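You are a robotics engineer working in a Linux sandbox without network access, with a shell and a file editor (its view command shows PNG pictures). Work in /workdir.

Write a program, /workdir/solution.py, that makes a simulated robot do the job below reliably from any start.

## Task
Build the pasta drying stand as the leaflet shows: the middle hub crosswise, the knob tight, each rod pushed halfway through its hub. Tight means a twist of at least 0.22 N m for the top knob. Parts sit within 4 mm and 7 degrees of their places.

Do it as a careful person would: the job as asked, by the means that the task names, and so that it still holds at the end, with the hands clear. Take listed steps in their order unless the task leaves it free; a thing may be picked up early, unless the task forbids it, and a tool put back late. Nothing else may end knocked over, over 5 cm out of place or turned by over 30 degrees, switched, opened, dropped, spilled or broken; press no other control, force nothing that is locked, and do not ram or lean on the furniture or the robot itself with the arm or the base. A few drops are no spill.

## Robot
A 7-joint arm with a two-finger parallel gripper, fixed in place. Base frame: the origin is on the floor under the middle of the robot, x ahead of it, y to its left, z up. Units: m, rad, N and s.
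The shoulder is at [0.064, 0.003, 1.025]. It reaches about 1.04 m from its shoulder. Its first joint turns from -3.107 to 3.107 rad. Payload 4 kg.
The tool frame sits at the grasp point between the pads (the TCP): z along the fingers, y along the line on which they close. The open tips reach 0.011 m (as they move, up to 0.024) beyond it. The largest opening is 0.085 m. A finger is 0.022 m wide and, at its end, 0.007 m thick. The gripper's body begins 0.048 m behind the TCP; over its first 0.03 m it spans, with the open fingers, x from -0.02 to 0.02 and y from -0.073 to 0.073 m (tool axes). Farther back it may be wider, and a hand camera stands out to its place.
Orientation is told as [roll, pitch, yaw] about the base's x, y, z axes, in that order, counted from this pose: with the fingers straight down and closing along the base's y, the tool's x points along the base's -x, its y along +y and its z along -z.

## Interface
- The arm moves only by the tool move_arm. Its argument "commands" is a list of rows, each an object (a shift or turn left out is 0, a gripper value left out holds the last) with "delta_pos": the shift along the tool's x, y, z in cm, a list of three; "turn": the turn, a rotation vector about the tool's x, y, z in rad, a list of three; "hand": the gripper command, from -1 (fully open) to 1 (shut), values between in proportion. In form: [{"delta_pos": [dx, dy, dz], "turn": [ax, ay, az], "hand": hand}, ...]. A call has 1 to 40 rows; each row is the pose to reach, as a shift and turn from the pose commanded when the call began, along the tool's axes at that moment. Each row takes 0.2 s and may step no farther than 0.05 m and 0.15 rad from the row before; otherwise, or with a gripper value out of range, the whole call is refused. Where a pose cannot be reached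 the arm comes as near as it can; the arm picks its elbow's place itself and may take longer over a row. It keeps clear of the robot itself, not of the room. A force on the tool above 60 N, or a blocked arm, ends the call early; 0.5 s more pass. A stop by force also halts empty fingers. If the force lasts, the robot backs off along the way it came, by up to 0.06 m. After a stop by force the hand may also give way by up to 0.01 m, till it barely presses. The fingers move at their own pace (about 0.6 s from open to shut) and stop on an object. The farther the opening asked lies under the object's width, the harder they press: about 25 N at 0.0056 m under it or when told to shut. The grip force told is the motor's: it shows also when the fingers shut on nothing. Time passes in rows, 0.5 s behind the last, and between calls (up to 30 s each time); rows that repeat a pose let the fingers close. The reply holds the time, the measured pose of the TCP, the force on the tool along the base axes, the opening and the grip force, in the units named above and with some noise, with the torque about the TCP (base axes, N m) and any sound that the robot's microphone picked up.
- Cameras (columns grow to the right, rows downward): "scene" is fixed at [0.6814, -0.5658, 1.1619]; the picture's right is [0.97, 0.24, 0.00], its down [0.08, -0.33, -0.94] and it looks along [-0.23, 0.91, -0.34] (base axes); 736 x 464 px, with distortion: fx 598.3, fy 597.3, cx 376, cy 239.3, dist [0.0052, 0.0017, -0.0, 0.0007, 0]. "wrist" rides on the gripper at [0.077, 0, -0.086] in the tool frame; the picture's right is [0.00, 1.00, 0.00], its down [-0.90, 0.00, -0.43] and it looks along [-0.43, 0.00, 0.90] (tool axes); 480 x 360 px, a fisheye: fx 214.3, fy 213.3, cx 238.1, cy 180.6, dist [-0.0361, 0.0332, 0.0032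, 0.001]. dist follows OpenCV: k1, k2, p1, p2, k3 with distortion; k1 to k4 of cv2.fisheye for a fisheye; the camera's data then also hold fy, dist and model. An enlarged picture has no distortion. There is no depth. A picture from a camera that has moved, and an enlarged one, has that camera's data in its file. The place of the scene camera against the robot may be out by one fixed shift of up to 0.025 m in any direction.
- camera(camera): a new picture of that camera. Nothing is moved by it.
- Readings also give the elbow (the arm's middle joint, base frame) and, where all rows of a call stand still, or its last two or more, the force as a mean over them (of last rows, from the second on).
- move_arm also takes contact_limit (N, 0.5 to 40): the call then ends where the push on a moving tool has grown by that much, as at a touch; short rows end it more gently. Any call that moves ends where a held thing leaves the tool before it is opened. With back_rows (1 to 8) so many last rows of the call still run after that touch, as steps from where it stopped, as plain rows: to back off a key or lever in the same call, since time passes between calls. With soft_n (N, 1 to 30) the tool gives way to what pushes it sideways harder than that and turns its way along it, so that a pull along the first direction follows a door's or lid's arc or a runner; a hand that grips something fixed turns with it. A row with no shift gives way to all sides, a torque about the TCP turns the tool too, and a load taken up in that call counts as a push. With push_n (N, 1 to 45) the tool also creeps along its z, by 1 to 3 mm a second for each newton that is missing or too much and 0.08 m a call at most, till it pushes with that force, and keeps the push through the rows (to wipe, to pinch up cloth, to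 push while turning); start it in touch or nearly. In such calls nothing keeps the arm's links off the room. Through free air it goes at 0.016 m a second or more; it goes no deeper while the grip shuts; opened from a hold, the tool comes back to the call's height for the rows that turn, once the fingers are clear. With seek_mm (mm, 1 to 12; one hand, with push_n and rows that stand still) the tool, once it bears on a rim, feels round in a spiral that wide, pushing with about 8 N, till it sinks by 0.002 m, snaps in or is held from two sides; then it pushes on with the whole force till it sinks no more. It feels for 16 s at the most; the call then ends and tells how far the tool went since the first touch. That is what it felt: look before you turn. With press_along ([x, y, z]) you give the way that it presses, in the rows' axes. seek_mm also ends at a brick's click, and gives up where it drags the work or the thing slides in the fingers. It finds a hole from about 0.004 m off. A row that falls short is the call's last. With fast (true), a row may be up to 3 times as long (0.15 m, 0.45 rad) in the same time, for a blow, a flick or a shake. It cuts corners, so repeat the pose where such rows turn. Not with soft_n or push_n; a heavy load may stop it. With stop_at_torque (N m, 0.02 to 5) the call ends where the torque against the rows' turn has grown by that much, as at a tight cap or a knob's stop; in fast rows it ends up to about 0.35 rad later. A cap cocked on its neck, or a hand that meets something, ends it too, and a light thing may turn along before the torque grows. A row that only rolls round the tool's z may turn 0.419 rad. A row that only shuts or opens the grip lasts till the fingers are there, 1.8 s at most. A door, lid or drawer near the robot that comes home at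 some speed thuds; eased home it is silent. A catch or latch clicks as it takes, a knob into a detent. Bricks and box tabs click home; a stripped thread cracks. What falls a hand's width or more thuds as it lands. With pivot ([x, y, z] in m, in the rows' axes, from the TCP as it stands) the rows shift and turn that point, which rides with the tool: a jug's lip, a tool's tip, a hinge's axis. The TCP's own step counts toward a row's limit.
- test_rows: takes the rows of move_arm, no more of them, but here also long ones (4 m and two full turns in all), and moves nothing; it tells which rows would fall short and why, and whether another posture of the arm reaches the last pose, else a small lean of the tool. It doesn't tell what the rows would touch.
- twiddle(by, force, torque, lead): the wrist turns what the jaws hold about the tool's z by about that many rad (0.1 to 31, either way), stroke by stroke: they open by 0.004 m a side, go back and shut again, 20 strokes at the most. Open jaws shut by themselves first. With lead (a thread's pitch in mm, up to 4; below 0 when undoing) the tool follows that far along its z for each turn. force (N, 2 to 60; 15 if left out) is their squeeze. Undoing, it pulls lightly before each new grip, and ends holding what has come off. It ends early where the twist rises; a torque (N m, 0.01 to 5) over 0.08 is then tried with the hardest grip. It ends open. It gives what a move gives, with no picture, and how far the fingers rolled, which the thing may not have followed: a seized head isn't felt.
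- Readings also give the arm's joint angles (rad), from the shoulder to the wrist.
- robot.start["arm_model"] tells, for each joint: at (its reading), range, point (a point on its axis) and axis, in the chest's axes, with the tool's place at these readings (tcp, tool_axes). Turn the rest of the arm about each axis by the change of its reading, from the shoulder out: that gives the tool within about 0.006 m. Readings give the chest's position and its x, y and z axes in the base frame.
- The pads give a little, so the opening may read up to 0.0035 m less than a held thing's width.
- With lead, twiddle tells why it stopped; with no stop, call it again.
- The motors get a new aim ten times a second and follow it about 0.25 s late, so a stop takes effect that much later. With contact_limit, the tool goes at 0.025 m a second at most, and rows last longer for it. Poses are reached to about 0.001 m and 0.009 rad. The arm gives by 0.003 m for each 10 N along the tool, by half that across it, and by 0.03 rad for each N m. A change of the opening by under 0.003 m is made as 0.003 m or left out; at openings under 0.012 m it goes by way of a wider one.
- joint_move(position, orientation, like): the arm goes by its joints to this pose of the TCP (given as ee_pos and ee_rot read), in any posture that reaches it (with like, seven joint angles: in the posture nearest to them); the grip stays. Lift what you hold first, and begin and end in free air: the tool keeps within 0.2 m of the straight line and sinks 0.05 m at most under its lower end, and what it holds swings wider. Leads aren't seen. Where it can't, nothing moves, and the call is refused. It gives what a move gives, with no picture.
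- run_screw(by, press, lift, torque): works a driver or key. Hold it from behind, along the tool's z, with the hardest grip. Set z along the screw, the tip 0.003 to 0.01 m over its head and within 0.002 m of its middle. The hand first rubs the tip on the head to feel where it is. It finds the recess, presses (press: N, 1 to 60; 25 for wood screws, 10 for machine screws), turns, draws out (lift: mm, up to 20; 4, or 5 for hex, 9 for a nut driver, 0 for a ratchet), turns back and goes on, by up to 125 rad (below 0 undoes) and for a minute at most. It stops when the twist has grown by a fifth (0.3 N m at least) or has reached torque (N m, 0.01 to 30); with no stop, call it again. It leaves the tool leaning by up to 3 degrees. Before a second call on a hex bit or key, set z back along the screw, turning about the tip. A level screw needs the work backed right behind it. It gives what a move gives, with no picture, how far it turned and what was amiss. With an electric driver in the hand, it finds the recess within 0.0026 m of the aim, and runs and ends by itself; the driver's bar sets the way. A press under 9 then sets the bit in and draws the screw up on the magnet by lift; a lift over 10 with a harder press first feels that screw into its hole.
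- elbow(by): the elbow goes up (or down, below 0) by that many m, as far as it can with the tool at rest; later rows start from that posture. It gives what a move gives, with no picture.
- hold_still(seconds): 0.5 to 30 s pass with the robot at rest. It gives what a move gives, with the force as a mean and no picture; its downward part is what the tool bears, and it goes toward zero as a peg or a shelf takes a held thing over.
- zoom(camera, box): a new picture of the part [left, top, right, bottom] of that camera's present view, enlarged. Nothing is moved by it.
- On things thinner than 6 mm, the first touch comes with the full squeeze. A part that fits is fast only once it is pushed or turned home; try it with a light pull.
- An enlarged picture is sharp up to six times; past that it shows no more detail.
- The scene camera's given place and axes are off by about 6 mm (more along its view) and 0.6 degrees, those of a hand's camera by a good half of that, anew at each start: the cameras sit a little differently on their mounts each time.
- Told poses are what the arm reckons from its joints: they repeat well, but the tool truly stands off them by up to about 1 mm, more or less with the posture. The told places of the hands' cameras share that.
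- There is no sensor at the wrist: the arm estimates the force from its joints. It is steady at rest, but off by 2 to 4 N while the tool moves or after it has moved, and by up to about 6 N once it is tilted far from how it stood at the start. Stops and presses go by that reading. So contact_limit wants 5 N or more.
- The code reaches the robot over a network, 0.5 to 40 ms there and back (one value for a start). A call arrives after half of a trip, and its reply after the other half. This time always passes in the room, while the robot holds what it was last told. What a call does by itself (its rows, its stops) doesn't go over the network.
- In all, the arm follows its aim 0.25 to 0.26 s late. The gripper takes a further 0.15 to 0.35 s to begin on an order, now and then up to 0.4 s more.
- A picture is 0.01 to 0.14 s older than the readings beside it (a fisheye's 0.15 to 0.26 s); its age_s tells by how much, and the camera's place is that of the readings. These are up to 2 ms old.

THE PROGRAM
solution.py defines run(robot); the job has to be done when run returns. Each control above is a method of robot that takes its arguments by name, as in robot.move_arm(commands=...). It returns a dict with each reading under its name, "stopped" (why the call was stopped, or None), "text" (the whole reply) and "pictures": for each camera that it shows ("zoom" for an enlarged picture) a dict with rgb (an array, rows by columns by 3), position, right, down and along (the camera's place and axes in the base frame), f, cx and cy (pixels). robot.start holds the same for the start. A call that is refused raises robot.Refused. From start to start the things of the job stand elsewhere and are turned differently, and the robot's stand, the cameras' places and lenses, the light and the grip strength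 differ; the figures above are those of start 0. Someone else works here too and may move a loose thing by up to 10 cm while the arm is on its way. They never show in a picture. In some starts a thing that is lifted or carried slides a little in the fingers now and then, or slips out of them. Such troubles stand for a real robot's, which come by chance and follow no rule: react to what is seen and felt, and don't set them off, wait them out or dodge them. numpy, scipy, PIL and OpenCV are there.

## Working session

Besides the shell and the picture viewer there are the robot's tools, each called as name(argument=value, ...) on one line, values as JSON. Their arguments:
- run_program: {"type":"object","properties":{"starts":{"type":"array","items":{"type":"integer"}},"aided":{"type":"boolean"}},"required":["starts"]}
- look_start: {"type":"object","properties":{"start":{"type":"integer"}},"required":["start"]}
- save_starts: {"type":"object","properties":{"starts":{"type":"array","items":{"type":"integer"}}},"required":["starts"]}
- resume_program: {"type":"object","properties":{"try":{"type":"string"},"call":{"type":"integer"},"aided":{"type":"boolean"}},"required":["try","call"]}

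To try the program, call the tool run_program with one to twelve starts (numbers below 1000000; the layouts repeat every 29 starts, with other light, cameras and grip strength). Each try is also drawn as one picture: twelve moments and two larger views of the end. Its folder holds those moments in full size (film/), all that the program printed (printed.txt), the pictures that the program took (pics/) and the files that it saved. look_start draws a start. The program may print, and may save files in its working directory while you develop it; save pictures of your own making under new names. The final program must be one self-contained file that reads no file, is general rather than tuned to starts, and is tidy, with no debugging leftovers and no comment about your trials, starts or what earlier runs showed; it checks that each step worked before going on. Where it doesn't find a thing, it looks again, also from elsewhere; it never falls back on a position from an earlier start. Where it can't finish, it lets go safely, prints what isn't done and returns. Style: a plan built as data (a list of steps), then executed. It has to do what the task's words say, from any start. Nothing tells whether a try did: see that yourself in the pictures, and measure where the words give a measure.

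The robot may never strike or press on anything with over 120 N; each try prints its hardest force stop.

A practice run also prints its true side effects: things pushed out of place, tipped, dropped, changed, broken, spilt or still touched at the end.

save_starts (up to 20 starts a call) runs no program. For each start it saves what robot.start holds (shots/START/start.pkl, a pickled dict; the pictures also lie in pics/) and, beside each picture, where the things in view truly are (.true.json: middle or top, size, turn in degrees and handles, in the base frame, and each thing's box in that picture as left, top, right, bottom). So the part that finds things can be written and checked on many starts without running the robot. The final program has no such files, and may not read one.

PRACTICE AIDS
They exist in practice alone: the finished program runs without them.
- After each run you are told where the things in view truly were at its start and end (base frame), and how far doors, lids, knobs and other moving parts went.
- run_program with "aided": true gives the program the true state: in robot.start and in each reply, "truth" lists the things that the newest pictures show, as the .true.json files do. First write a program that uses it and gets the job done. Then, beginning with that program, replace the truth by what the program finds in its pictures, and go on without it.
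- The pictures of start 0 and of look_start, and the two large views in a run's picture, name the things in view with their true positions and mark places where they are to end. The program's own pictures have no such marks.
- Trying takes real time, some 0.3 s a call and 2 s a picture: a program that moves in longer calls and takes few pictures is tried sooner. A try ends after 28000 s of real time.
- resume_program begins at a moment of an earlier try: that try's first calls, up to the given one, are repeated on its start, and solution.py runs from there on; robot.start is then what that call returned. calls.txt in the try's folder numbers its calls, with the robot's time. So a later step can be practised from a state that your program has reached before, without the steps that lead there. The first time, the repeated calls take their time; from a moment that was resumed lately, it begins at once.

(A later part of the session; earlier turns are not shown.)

View /workdir/tmp/sc12.png

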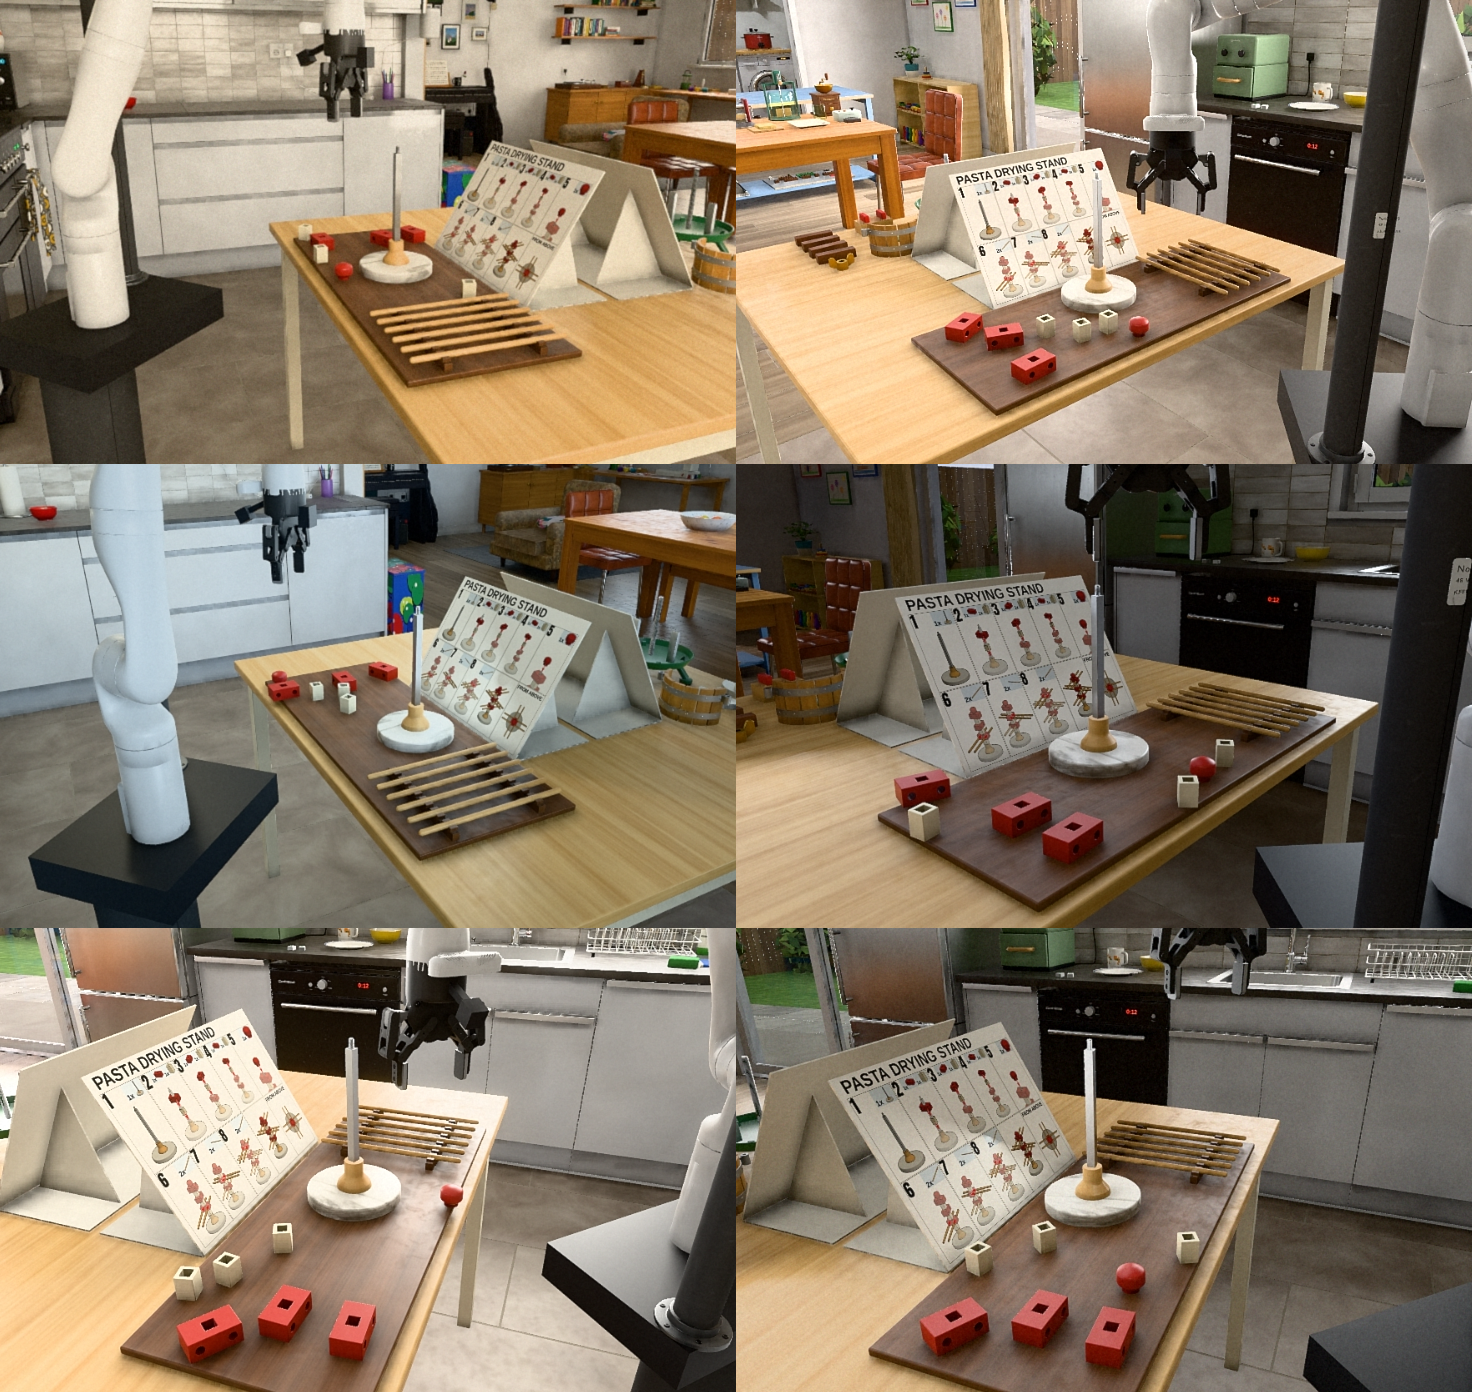

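View /workdir/tmp/sc18.png

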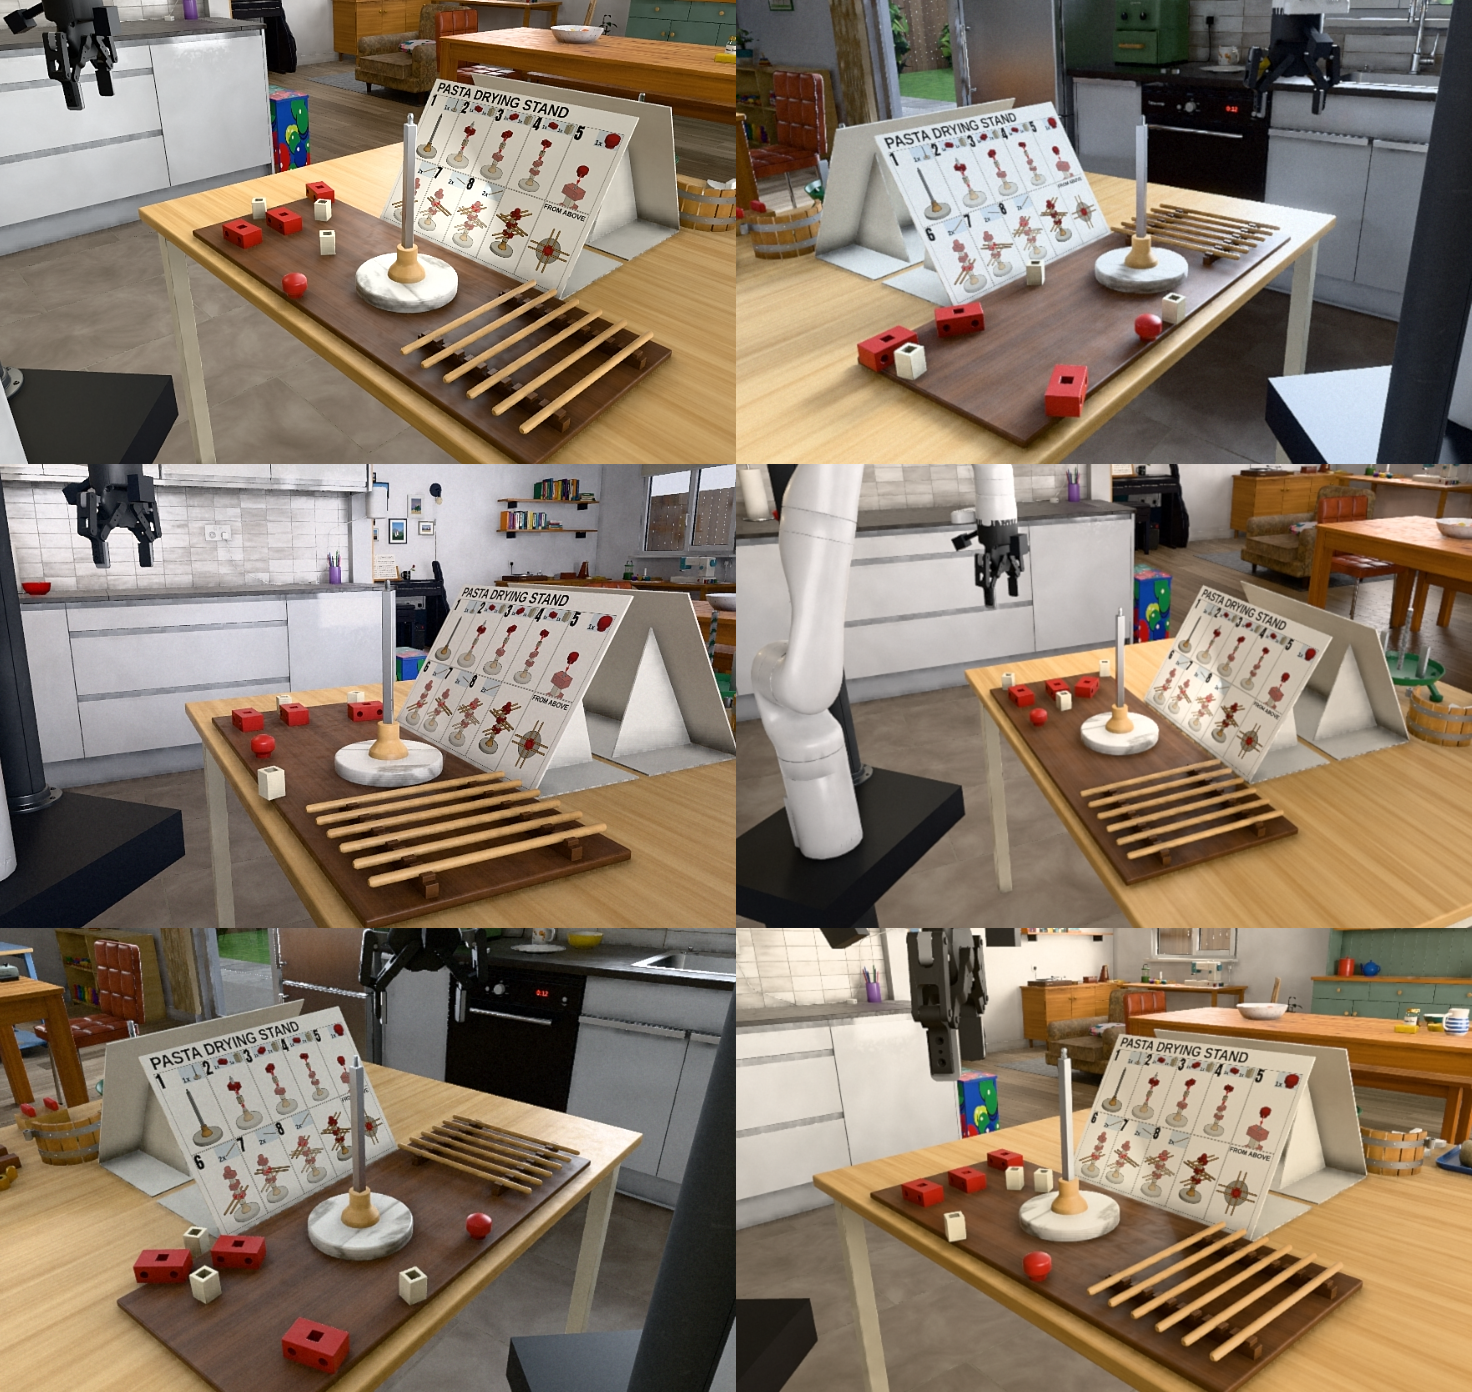

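View /workdir/tmp/sc24.png

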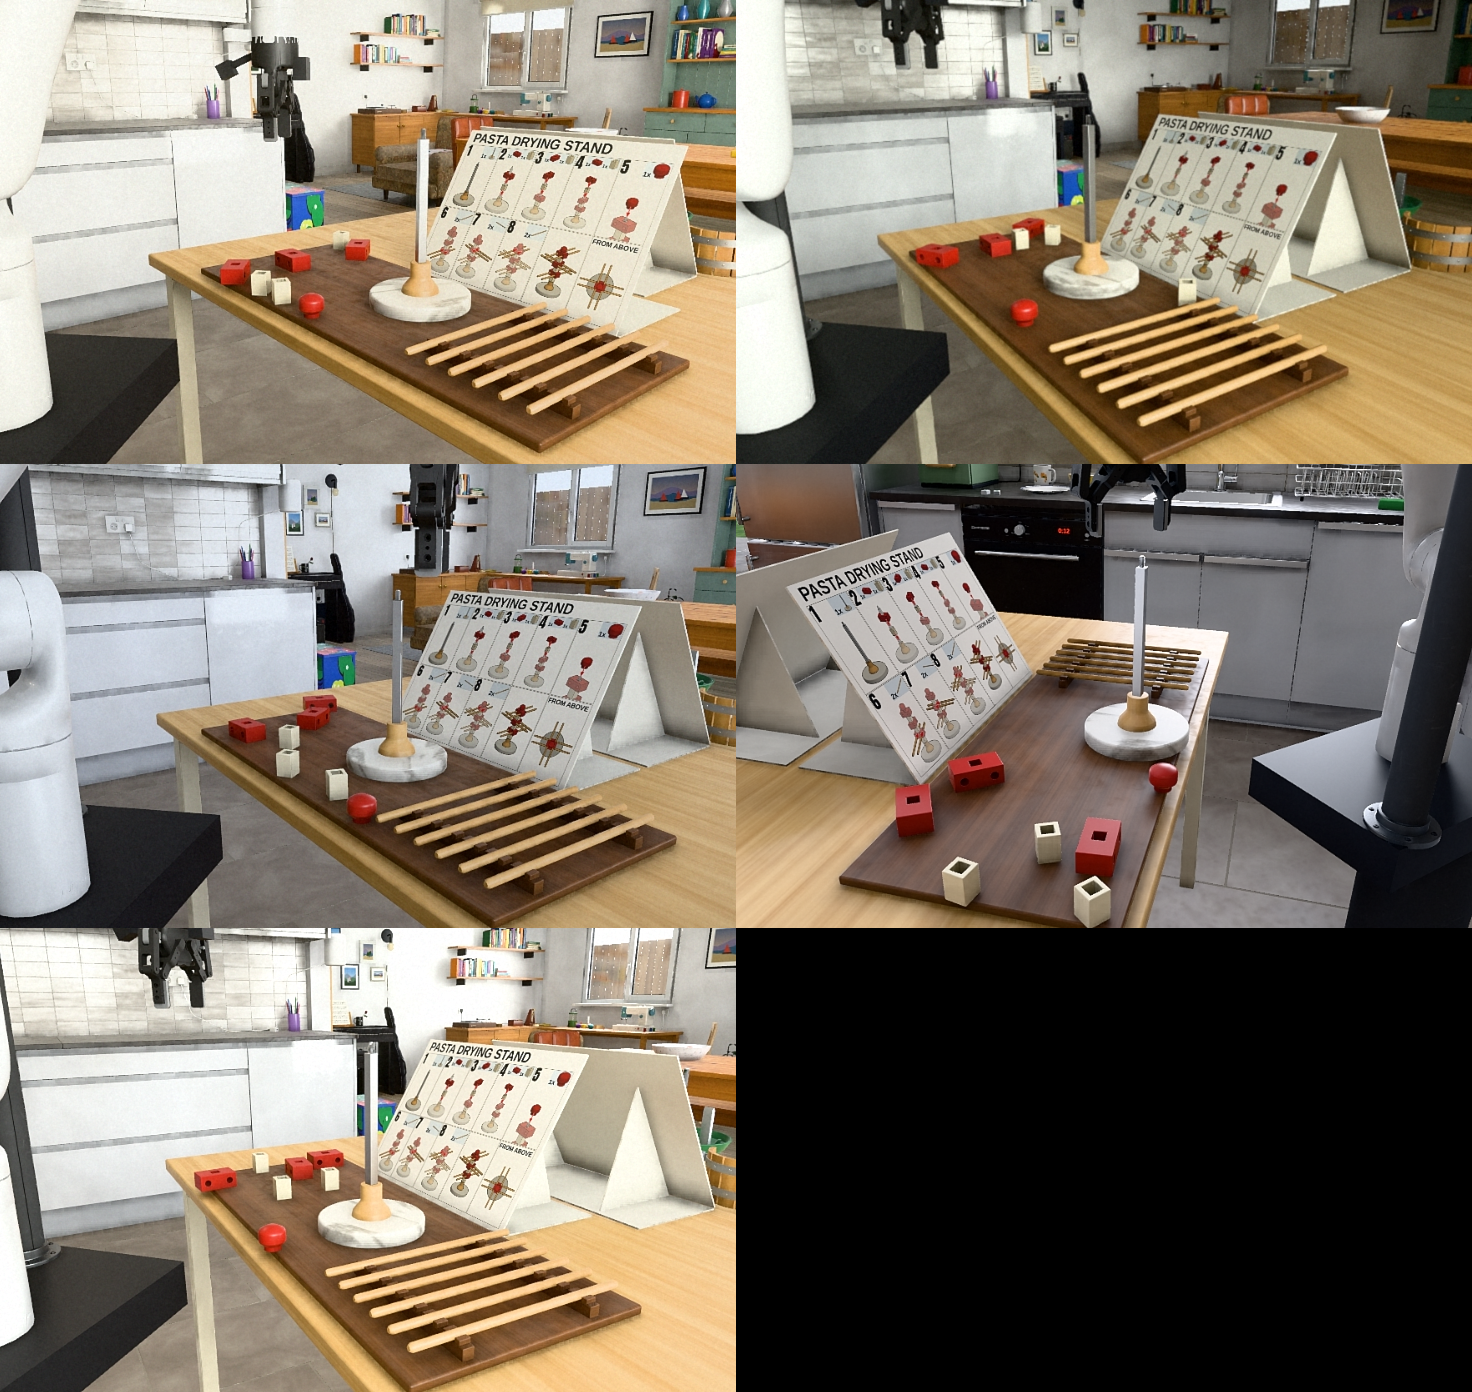

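```bash
cd /workdir; cat > solution.py <<'E'
import numpy as np
def run(robot):
    for box in ([400,90,640,320],[430,100,540,200],[500,110,640,220],[400,175,500,280],[480,190,600,300],[330,110,420,170],[330,220,430,320],[220,190,360,300],[290,295,350,345],[420,340,640,440]):
        r=robot.zoom(camera='scene',box=box)
        p=r['pictures']['zoom']
        print(box,{k:(v if k!='rgb' else v.shape) for k,v in p.items()})
    r=robot.zoom(camera='wrist',box=[300,20,420,140])
    print({k:(v if k!='rgb' else v.shape) for k,v in r['pictures']['zoom'].items()})
    print(r['text'])
    r=robot.camera(camera='wrist')
    print(r['text'], r.keys())
    print([x for x in dir(robot)])
    r=robot.move_arm(commands=[{'delta_pos':[0,0,-2]}])
    print(r['text'], r.keys(), r['pictures'].keys())
E
```

```text
(no output)
```

run_program(starts=[0])

```text
start 0: the program ran to its end; ended at 1 s after 13 calls; force stops 0; side effects: none; picture: runs/003_start0/film.png
truly, at the start (base frame, m): marble foot middle [0.475, 0.255, 0.89], turned -44.0 degrees; collar middle [0.467, 0.409, 0.77], turned -34.0 degrees; hub middle [0.187, 0.421, 0.766], turned -40.0 degrees; collar middle [0.274, 0.403, 0.77], turned -62.0 degrees; hub middle [0.251, 0.484, 0.766], turned -46.0 degrees; collar middle [0.308, 0.24, 0.77], turned -104.0 degrees; hub middle [0.298, 0.613, 0.766], turned 72.0 degrees; drying rod middle [0.589, 0.168, 0.771], turned -45.0 degrees; drying rod middle [0.615, 0.141, 0.771], turned -45.0 degrees; drying rod middle [0.641, 0.115, 0.771], turned -45.0 degrees; drying rod middle [0.668, 0.089, 0.771], turned -45.0 degrees; drying rod middle [0.694, 0.063, 0.771], turned -45.0 degrees; drying rod middle [0.72, 0.037, 0.771], turned -45.0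 degrees; top knob middle [0.431, 0.127, 0.769], turned -98.0 degrees
truly, at the end (base frame, m): marble foot middle [0.475, 0.255, 0.89], turned -44.0 degrees; collar middle [0.467, 0.409, 0.77], turned -34.0 degrees; hub middle [0.187, 0.421, 0.766], turned -40.0 degrees; collar middle [0.274, 0.403, 0.77], turned -62.0 degrees; hub middle [0.251, 0.484, 0.766], turned -46.0 degrees; collar middle [0.308, 0.24, 0.77], turned -104.0 degrees; hub middle [0.298, 0.613, 0.766], turned 72.0 degrees; drying rod middle [0.589, 0.168, 0.771], turned -45.0 degrees; drying rod middle [0.615, 0.141, 0.771], turned -45.0 degrees; drying rod middle [0.641, 0.115, 0.771], turned -45.0 degrees; drying rod middle [0.668, 0.089, 0.771], turned -45.0 degrees; drying rod middle [0.694, 0.063, 0.771], turned -45.0 degrees; drying rod middle [0.72, 0.037, 0.771], turned -45.0 degrees; top knob middle [0.431, 0.127, 0.769], turned -98.0 degrees
': array([ 0.0827, -0.3325, -0.9395]), 'along': array([-0.2267,  0.9117, -0.3426]), 'f': 2751.0, 'cx': 349.5, 'cy': 88.9, 'age_s': 0.017, 'rgb': (461, 736, 3)}
[220, 190, 360, 300] {'position': array([ 0.6814, -0.5658,  1.1619]), 'right': array([0.9704, 0.2413, 0.    ]), 'down': array([ 0.0827, -0.3325, -0.9395]), 'along': array([-0.2267,  0.9117, -0.3426]), 'f': 2503.1, 'cx': 727.7, 'cy': 206.4, 'age_s': 0.023, 'rgb': (461, 736, 3)}
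[290, 295, 350, 345] {'position': array([ 0.6814, -0.5658,  1.1619]), 'right': array([0.9704, 0.2413, 0.    ]), 'down': array([ 0.0827, -0.3325, -0.9395]), 'along': array([-0.2267,  0.9117, -0.3426]), 'f': 5501.9, 'cx': 883.1, 'cy': -513.1, 'age_s': 0.03, 'rgb': (461, 736, 3)}
[420, 340, 640, 440] {'position': array([ 0.6814, -0.5658,  1.1619]), 'right': array([0.9704, 0.2413, 0.    ]), 'down': array([ 0.0827, -0.3325, -0.9395]), 'along': array([-0.2267,  0.9117, -0.3426]), 'f': 2006.6, 'cx': -147.5, 'cy': -275.5, 'age_s': 0.013, 'rgb': (461, 736, 3)}
{'position': array([ 0.3915, -0.0355,  1.1537]), 'right': array([0.0025, 1.    , 0.002 ]), 'down': array([ 0.9019, -0.0031,  0.4319]), 'along': array([ 4.319e-01,  7.000e-04, -9.019e-01]), 'f': 389.1, 'cx': -117.7, 'cy': 543.6, 'age_s': 0.201, 'rgb': (480, 480, 3)}
1.82 times; it has an f, cx and cy of its own
taken dict_keys(['stopped', 'text', 'taken', 'pictures'])
['Refused', '__class__', '__delattr__', '__dict__', '__dir__', '__doc__', '__eq__', '__firstlineno__', '__format__', '__ge__', '__getattr__', '__getattribute__', '__getstate__', '__gt__', '__hash__', '__init__', '__init_subclass__', '__le__', '__lt__', '__module__', '__ne__', '__new__', '__reduce__', '__reduce_ex__', '__repr__', '__setattr__', '__sizeof__', '__static_attributes__', '__str__', '__subclasshook__', '__weakref__', '_answer', '_n', 'start']
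t: 1.3
ee_pos: [0.469, -0.0352, 1.087]
ee_rot: [0.001, -0.002, 0.0]
contact_force: [0.7, 0.2, 1.2]
wrist_torque: [0.08, 0.12, -0.11]
grip_width: 0.0852
finger_force: 0.2
joint angles: [2.164, -0.747, 1.408, 1.484, 0.749, 1.742, 2.489]
elbow: [0.226, -0.2271, 1.338]
joints allow a turn about the tool's z of: [6.283, -0.698]
chest position: [0.0001, 0.0001, 1.0247]
chest axes: [[1.0, 0.0, 0.0], [0.0, 1.0, 0.0], [0.0, 0.0, 1.0]] dict_keys(['stopped', 'text', 't', 'ee_pos', 'ee_rot', 'contact_force', 'wrist_torque', 'grip_width', 'finger_force', 'joint angles', 'elbow', "joints allow a turn about the tool's z of", 'chest position', 'chest axes', 'pictures']) dict_keys([])
```

```bash
cd /workdir; ls runs/003_start0 runs/003_start0/pics; cat runs/003_start0/calls.txt; python3 -c "
from PIL import Image
import glob
fs=sorted(glob.glob('runs/003_start0/pics/*zoom*.png'))
print(fs)
W=Image.new('RGB',(736*2,461*2))
for i in range(4): W.paste(Image.open(fs[1+i]),((i%2)*736,(i//2)*461))
W.save('tmp/a.png')
W=Image.new('RGB',(736*2,461*3))
for i in range(6): W.paste(Image.open(fs[5+i]),((i%2)*736,(i//2)*461))
W.save('tmp/b.png')
"
```

```text
runs/003_start0:
calls.txt
film
film.png
pics
printed.txt
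solution.py

runs/003_start0/pics:
000_scene.json
000_scene.png
000_wrist.json
000_wrist.png
001_zoom.json
001_zoom.png
002_zoom.json
002_zoom.png
003_zoom.json
003_zoom.png
004_zoom.json
004_zoom.png
005_zoom.json
005_zoom.png
006_zoom.json
006_zoom.png
007_zoom.json
007_zoom.png
008_zoom.json
008_zoom.png
009_zoom.json
009_zoom.png
010_zoom.json
010_zoom.png
011_zoom.json
011_zoom.png
012_wrist.json
012_wrist.png
1 0.0 s zoom
2 0.1 s zoom
3 0.1 s zoom
4 0.2 s zoom
5 0.2 s zoom
6 0.3 s zoom
7 0.3 s zoom
8 0.3 s zoom
9 0.4 s zoom
10 0.4 s zoom
11 0.5 s zoom
12 0.5 s camera
13 1.3 s move_arm
['runs/003_start0/pics/001_zoom.png', 'runs/003_start0/pics/002_zoom.png', 'runs/003_start0/pics/003_zoom.png', 'runs/003_start0/pics/004_zoom.png', 'runs/003_start0/pics/005_zoom.png', 'runs/003_start0/pics/006_zoom.png', 'runs/003_start0/pics/007_zoom.png', 'runs/003_start0/pics/008_zoom.png', 'runs/003_start0/pics/009_zoom.png', 'runs/003_start0/pics/010_zoom.png', 'runs/003_start0/pics/011_zoom.png']
```

View /workdir/tmp/a.png

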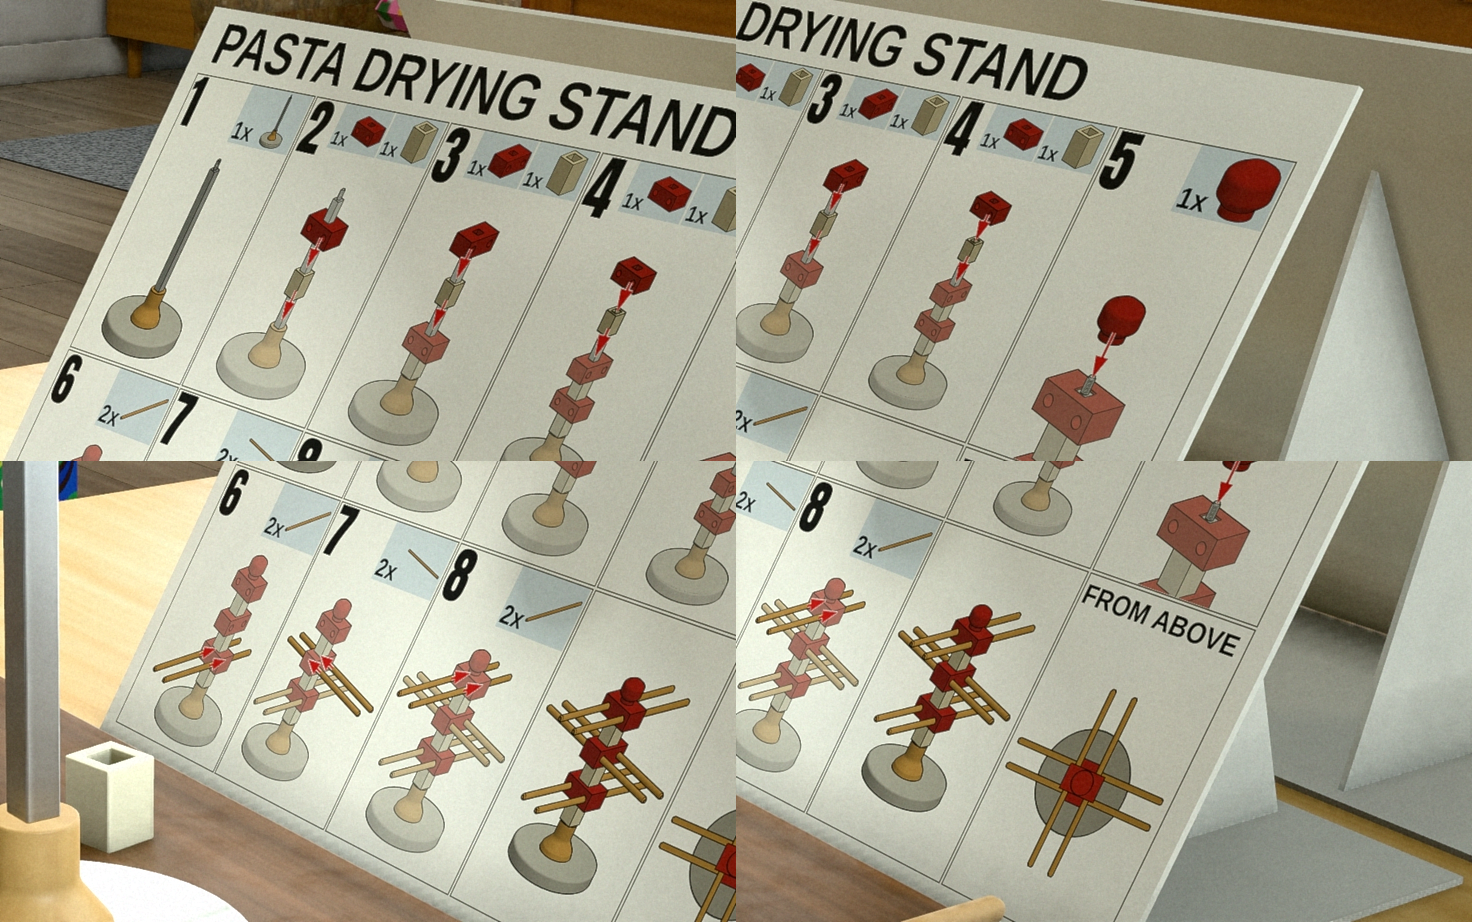

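View /workdir/tmp/b.png

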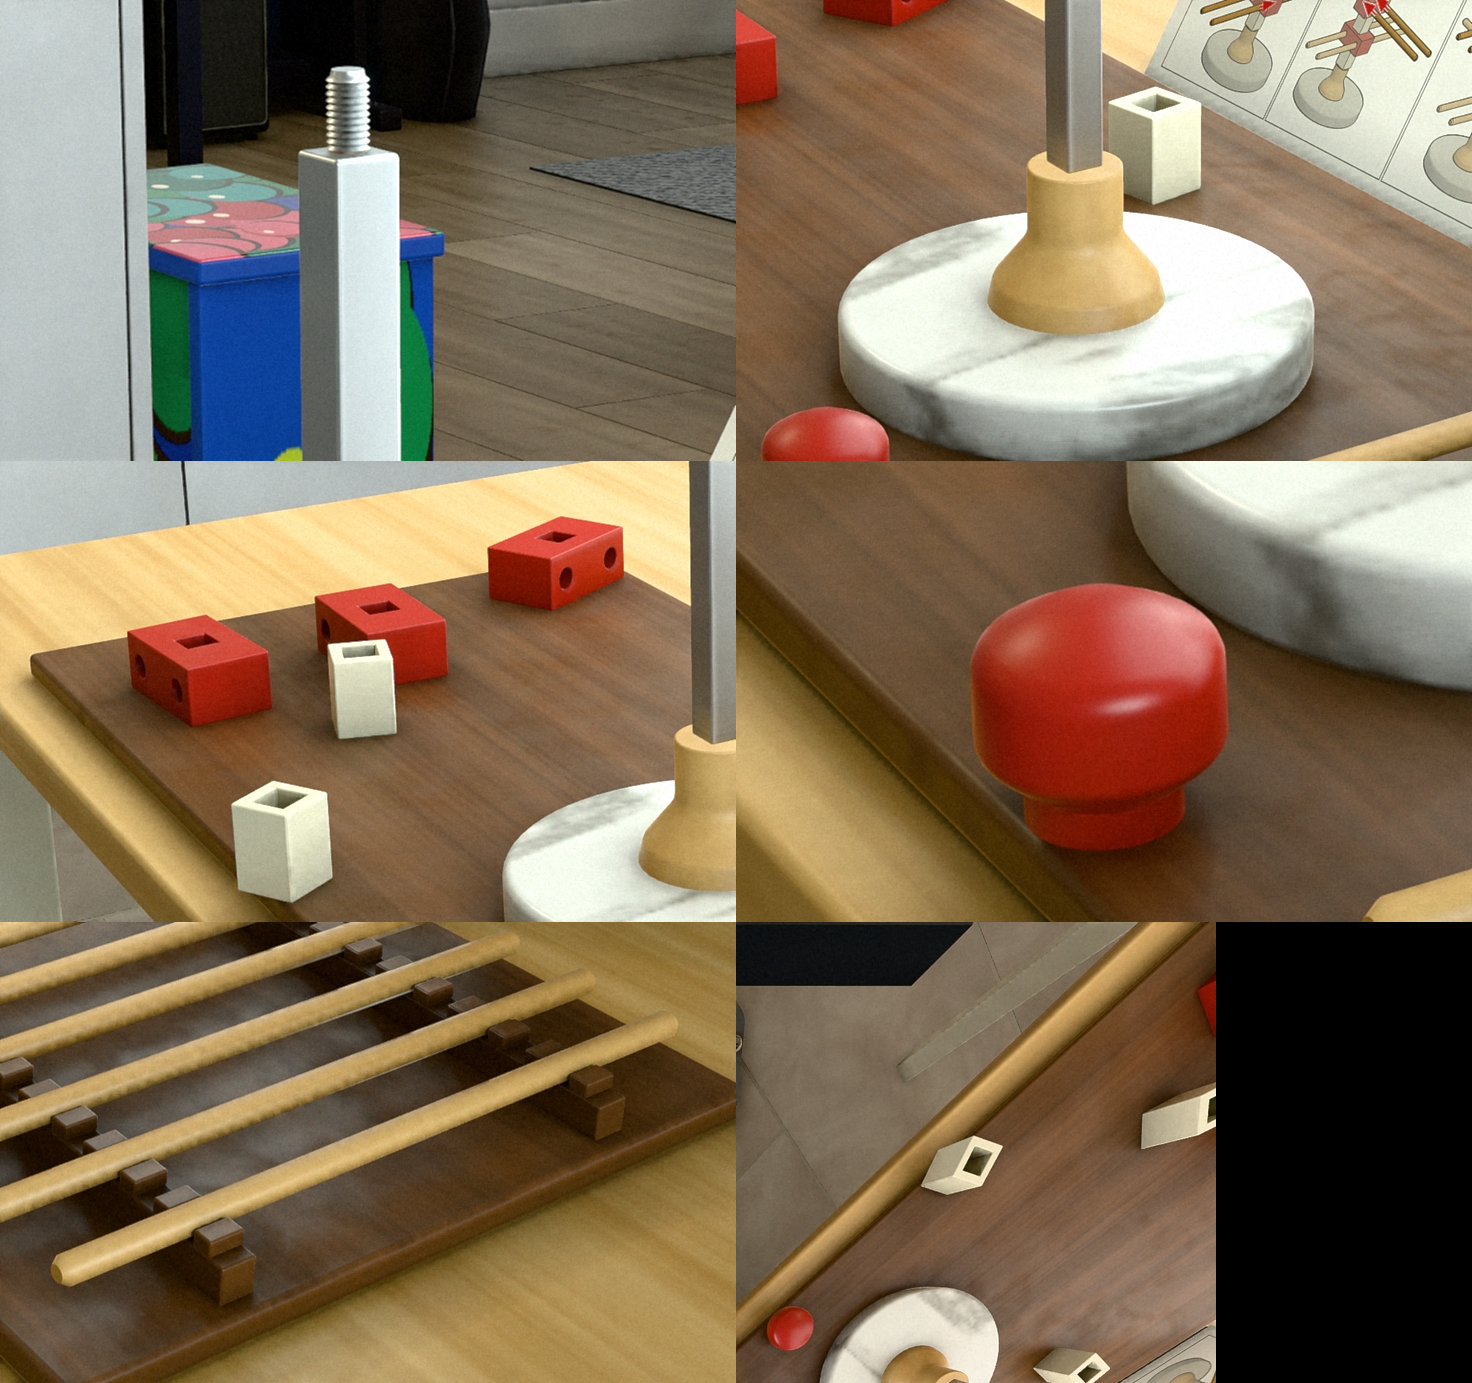

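View /workdir/runs/003_start0/film.png

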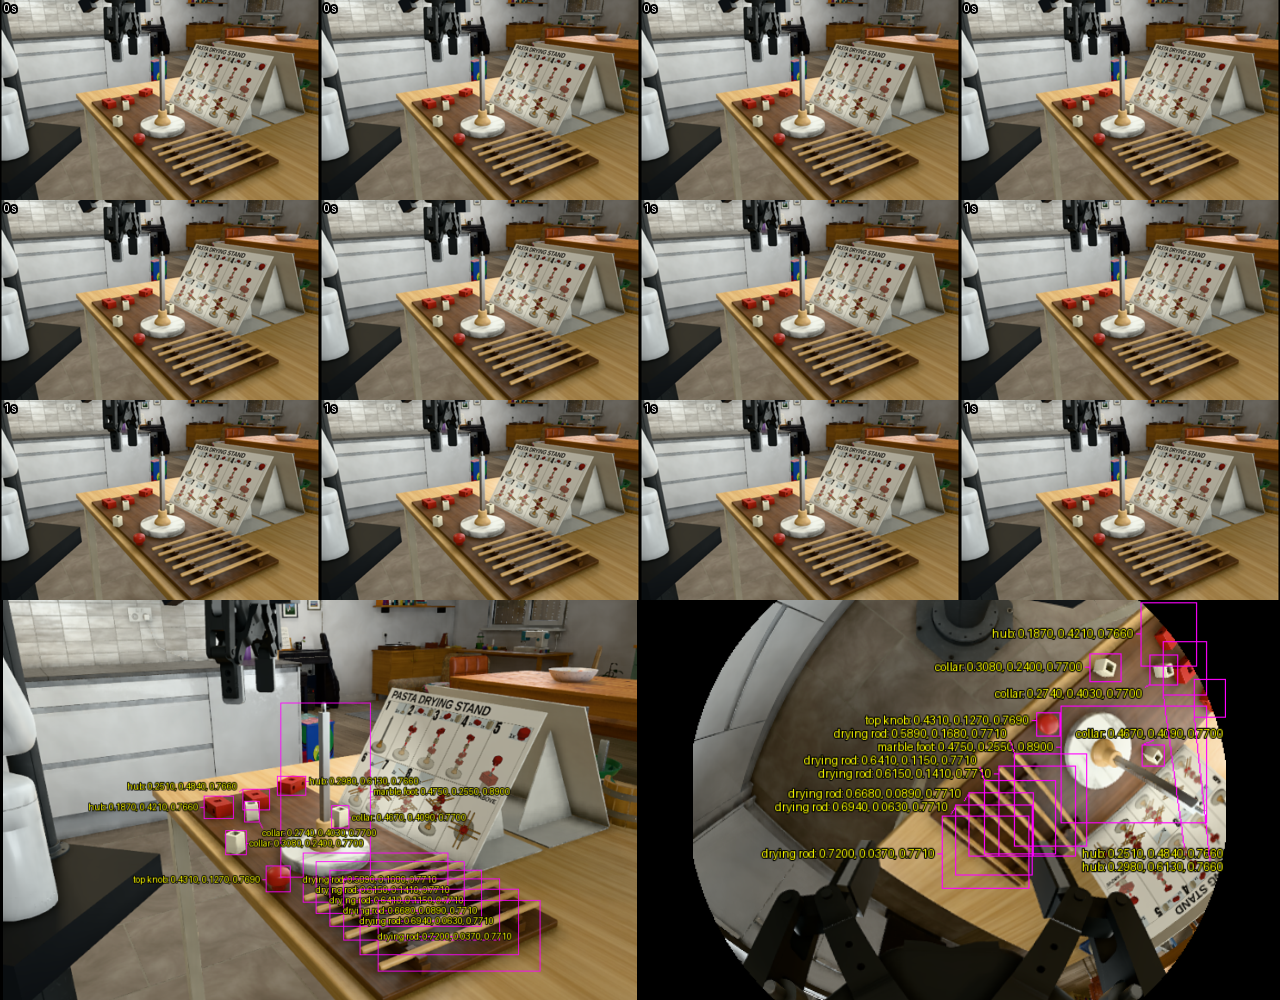

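```bash
cd /workdir; mkdir -p src exp; cat > exp/lib0.py <<'E'
import time, pickle
import numpy as np, cv2
from scipy.spatial.transform import Rotation as Rot
np.set_printoptions(precision=4,suppress=True,linewidth=160)
R0=np.diag([-1.,1,-1])
CAM_P=np.array([0.077,0,-0.086])
def rv(v): return Rot.from_rotvec(v).as_matrix()
def lg(R): return Rot.from_matrix(R).as_rotvec()
def Rz(a): return rv([0,0,a])
def tool(yaw,tilt=0.): return Rz(yaw)@rv([0,tilt,0])@R0
def hand_for(w): return float(np.clip(1-2*w/0.085,-1,1))
class Arm:
    def __init__(s,robot):
        s.r=robot; s.read(robot.start); s.cp,s.cR=s.p.copy(),s.R.copy(); s.truth=robot.start.get('truth'); s.wp=robot.start['pictures']['wrist']; s.sp=robot.start['pictures']['scene']; s.n=0
    def read(s,r):
        s.last=r; s.p=np.array(r['ee_pos']); s.R=Rot.from_euler('xyz',r['ee_rot']).as_matrix()@R0
        s.w=r['grip_width']; s.F=np.array(r['contact_force']); s.q=np.array(r['joint angles'])
    def rows(s,poses,hand=None,**kw):
        rows=[]
        for p,R in poses:
            row={'delta_pos':(100*s.cR.T@(p-s.cp)).tolist(),'turn':lg(s.cR.T@R).tolist()}
            if hand is not None: row['hand']=hand
            rows.append(row)
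        r=s.r.move_arm(commands=rows,**kw); s.read(r); s.n+=1
        if r['stopped'] or kw.get('push_n') or kw.get('soft_n'):
            print('  stopped:',r['stopped']); s.cp,s.cR=s.p.copy(),s.R.copy()
        else: s.cp,s.cR=np.array(poses[-1][0]),poses[-1][1]
        return r
    def go(s,p,R=None,step=0.045,hand=None,hold=0,**kw):
        p=np.array(p,float); R=s.cR if R is None else R
        w=lg(s.cR.T@R); n=int(max(1,np.ceil(np.linalg.norm(p-s.cp)/step),np.ceil(np.linalg.norm(w)/0.14)))
        poses=[(s.cp+(p-s.cp)*k/n,s.cR@rv(w*k/n)) for k in range(1,n+1)]+[(p,R)]*hold
        for i in range(0,len(poses),40):
            r=s.rows(poses[i:i+40],hand,**kw)
            if r['stopped']: break
        return r
    def fine(s,p,R,n=3):
        for i in range(n):
            dp=p-s.p; dw=lg(R@s.R.T)
            print('   err',dp*1000,dw*1000)
            if np.linalg.norm(dp)<2e-4 and np.linalg.norm(dw)<0.002: break
            s.rows([(s.cp+dp,rv(dw)@s.cR)])
    def grip(s,w): return s.rows([(s.cp,s.cR)],hand_for(w))
    def say(s,t=''): print(t,'t',s.last['t'],'p',s.p,'e',(s.p-s.cp)*1000,'F',s.F,'T',s.last['wrist_torque'],'w',s.w,s.last['finger_force'],[v for k,v in s.last.items() if 'sound' in k or 'hear' in k])
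    def wzoom(s,P,rad):
        c=s.p+s.R@CAM_P; ax=np.array([[0,1,0],[-.9026,0,-.4305],[-.4305,0,.9026]])@s.R.T
        d=ax@(np.array(P)-c); th=np.arctan2(np.hypot(*d[:2]),d[2]); w=s.wp; k=w['dist']
        td=th*(1+k[0]*th**2+k[1]*th**4+k[2]*th**6+k[3]*th**8); u=d[:2]/np.hypot(*d[:2])*td*w['f']+[w['cx'],w['cy']]
        h=rad/np.linalg.norm(d)*w['f']
        box=[max(0,int(u[0]-h)),max(0,int(u[1]-h)),min(480,int(u[0]+h)),min(360,int(u[1]+h))]
        r=s.r.zoom(camera='wrist',box=box); z=r['pictures']['zoom']; print('  zoom',box,z['rgb'].shape,z['f']); return z
    def szoom(s,P,rad):
        w=s.sp; d=np.array([w['right'],w['down'],w['along']])@(np.array(P)-w['position']); u=d[:2]/d[2]*w['f']+[w['cx'],w['cy']]; h=rad/d[2]*w['f']
        H,W=w['rgb'].shape[:2]
        r=s.r.zoom(camera='scene',box=[max(0,int(u[0]-h)),max(0,int(u[1]-h)),min(W,int(u[0]+h)),min(H,int(u[1]+h))]); return r['pictures']['zoom']
    def things(s,name): return [t for t in s.truth if t['name']==name]
E
cat > exp/e1.py <<'E'
def run(robot):
    t0=time.time()
    a=Arm(robot); print(a.truth[:2])
    foot=a.things('marble foot')[0]; f=np.array(foot['centre']); fy=np.radians(foot['yaw'])
    hub=a.things('hub')[0]; h=np.array(hub['centre'])
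    col=a.things('collar')[2]; c=np.array(col['centre'])
    top=np.array([f[0],f[1],1.015])
    a.go([a.p[0],a.p[1],1.12]); 
    for yaw,tilt in [(np.radians(45),0),(np.radians(100),0),(np.radians(160),0),(np.radians(90),0.4),(np.radians(90),-0.4)]:
        a.go(top+[0,0,0.065],tool(yaw,tilt)); a.say('post'); print(a.q); a.fine(top+[0,0,0.065],tool(yaw,tilt)); a.wzoom(top,0.022)
    robot.camera(camera='wrist')
    a.go(h+[0,0,0.32],tool(np.radians(60)))
    robot.camera(camera='wrist')
    for yaw,tilt in [(np.radians(50),0),(np.radians(100),0),(np.radians(160),0),(np.radians(60),0.5),(np.radians(120),-0.4)]:
        a.go(h+[0,0,0.07],tool(yaw,tilt)); a.say('hub'); print(a.q); a.wzoom(h,0.045)
    a.szoom(a.p+[0,0,0.07],0.13)
    a.go(c+[0,0,0.07],tool(np.radians(76)))
    a.wzoom(c,0.03)
    a.go(c+[0,0,0.07],tool(np.radians(130)))
    a.wzoom(c,0.03); a.szoom(a.p+[0,0,0.07],0.13)
    print('real',time.time()-t0,a.n)
E
cat exp/lib0.py exp/e1.py > solution.py
```

```text
(no output)
```

run_program(starts=[0], aided=true)

```text
start 0: the program crashed; ended at 7 s after 8 calls; force stops 0; side effects: none; picture: runs/004_start0/film.png
truly, at the start (base frame, m): marble foot middle [0.475, 0.255, 0.89], turned -44.0 degrees; collar middle [0.467, 0.409, 0.77], turned -34.0 degrees; hub middle [0.187, 0.421, 0.766], turned -40.0 degrees; collar middle [0.274, 0.403, 0.77], turned -62.0 degrees; hub middle [0.251, 0.484, 0.766], turned -46.0 degrees; collar middle [0.308, 0.24, 0.77], turned -104.0 degrees; hub middle [0.298, 0.613, 0.766], turned 72.0 degrees; drying rod middle [0.589, 0.168, 0.771], turned -45.0 degrees; drying rod middle [0.615, 0.141, 0.771], turned -45.0 degrees; drying rod middle [0.641, 0.115, 0.771], turned -45.0 degrees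; drying rod middle [0.668, 0.089, 0.771], turned -45.0 degrees; drying rod middle [0.694, 0.063, 0.771], turned -45.0 degrees; drying rod middle [0.72, 0.037, 0.771], turned -45.0 degrees; top knob middle [0.431, 0.127, 0.769], turned -98.0 degrees
truly, at the end (base frame, m): marble foot middle [0.475, 0.255, 0.89], turned -44.0 degrees; collar middle [0.467, 0.409, 0.77], turned -34.0 degrees; hub middle [0.187, 0.421, 0.766], turned -40.0 degrees; collar middle [0.274, 0.403, 0.77], turned -62.0 degrees; hub middle [0.251, 0.484, 0.766], turned -46.0 degrees; collar middle [0.308, 0.24, 0.77], turned -104.0 degrees; hub middle [0.298, 0.613, 0.766], turned 72.0 degrees; drying rod middle [0.589, 0.168, 0.771], turned -45.0 degrees; drying rod middle [0.615, 0.141, 0.771], turned -45.0 degrees; drying rod middle [0.641, 0.115, 0.771], turned -45.0 degrees; drying rod middle [0.668, 0.089, 0.771], turned -45.0 degrees; drying rod middle [0.694, 0.063, 0.771], turned -45.0 degrees; drying rod middle [0.72, 0.037, 0.771], turned -45.0 degrees; top knob middle [0.431, 0.127, 0.769], turned -98.0 degrees; pasta board middle [0.463, 0.293, 0.756], turned -45.0 degrees; pasta stand leaflet middle [0.646, 0.476, 0.873], turned -45.0 degrees
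[{'name': 'marble foot', 'centre': [0.475, 0.255, 0.89], 'size': [0.16, 0.16, 0.276], 'yaw': -44.0, 'tilt': 0, 'foot_top_z': [0.752, 1.028]}, {'name': 'collar', 'centre': [0.467, 0.409, 0.77], 'size': [0.026, 0.026, 0.036], 'yaw': -34.0, 'tilt': 0, 'foot_top_z': [0.752, 0.788]}]
post t 2.9 p [0.4743 0.2564 1.0795] e [-0.7  1.4 -0.5] F [ 0.7  0.4 -0.2] T [0.0, -0.08, 0.03] w 0.0852 0.1 []
[ 3.018 -0.841  1.553  1.227  0.873  1.817  2.73 ]
   err [ 0.7 -1.4  0.5] [ 4.9488 -4.9507  0.3982]
   err [-0.3  1.9 -0.3] [-2.112   7.7807  2.4122]
   err [ 0.1 -0.8 -0.8] [-1.4152 -1.4132  1.3982]
  zoom [210, 158, 266, 214] (480, 480, 3) 1790.6
post t 6.5 p [0.4743 0.2544 1.0792] e [-0.7 -0.6 -0.8] F [ 1.1 -0.3 -0.9] T [0.05, 0.18, 0.08] w 0.0852 0.1 []
[ 3.06  -1.044  1.211  1.239  1.131  2.033  3.06 ]
   err [0.7 0.6 0.8] [ -5.3274  -4.7462 464.3148]
Traceback (most recent call last):
  File "solution.py", line 66, in run
    a.go(top+[0,0,0.065],tool(yaw,tilt)); a.say('post'); print(a.q); a.fine(top+[0,0,0.065],tool(yaw,tilt)); a.wzoom(top,0.022)
                                                                     ~~~~~~^^^^^^^^^^^^^^^^^^^^^^^^^^^^^^^^
  File "solution.py", line 42, in fine
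    s.rows([(s.cp+dp,rv(dw)@s.cR)])
    ~~~~~~^^^^^^^^^^^^^^^^^^^^^^^^^
  File "solution.py", line 24, in rows
    r=s.r.move_arm(commands=rows,**kw); s.read(r); s.n+=1
Refused: row 1 steps farther than a row can; nothing moved
```

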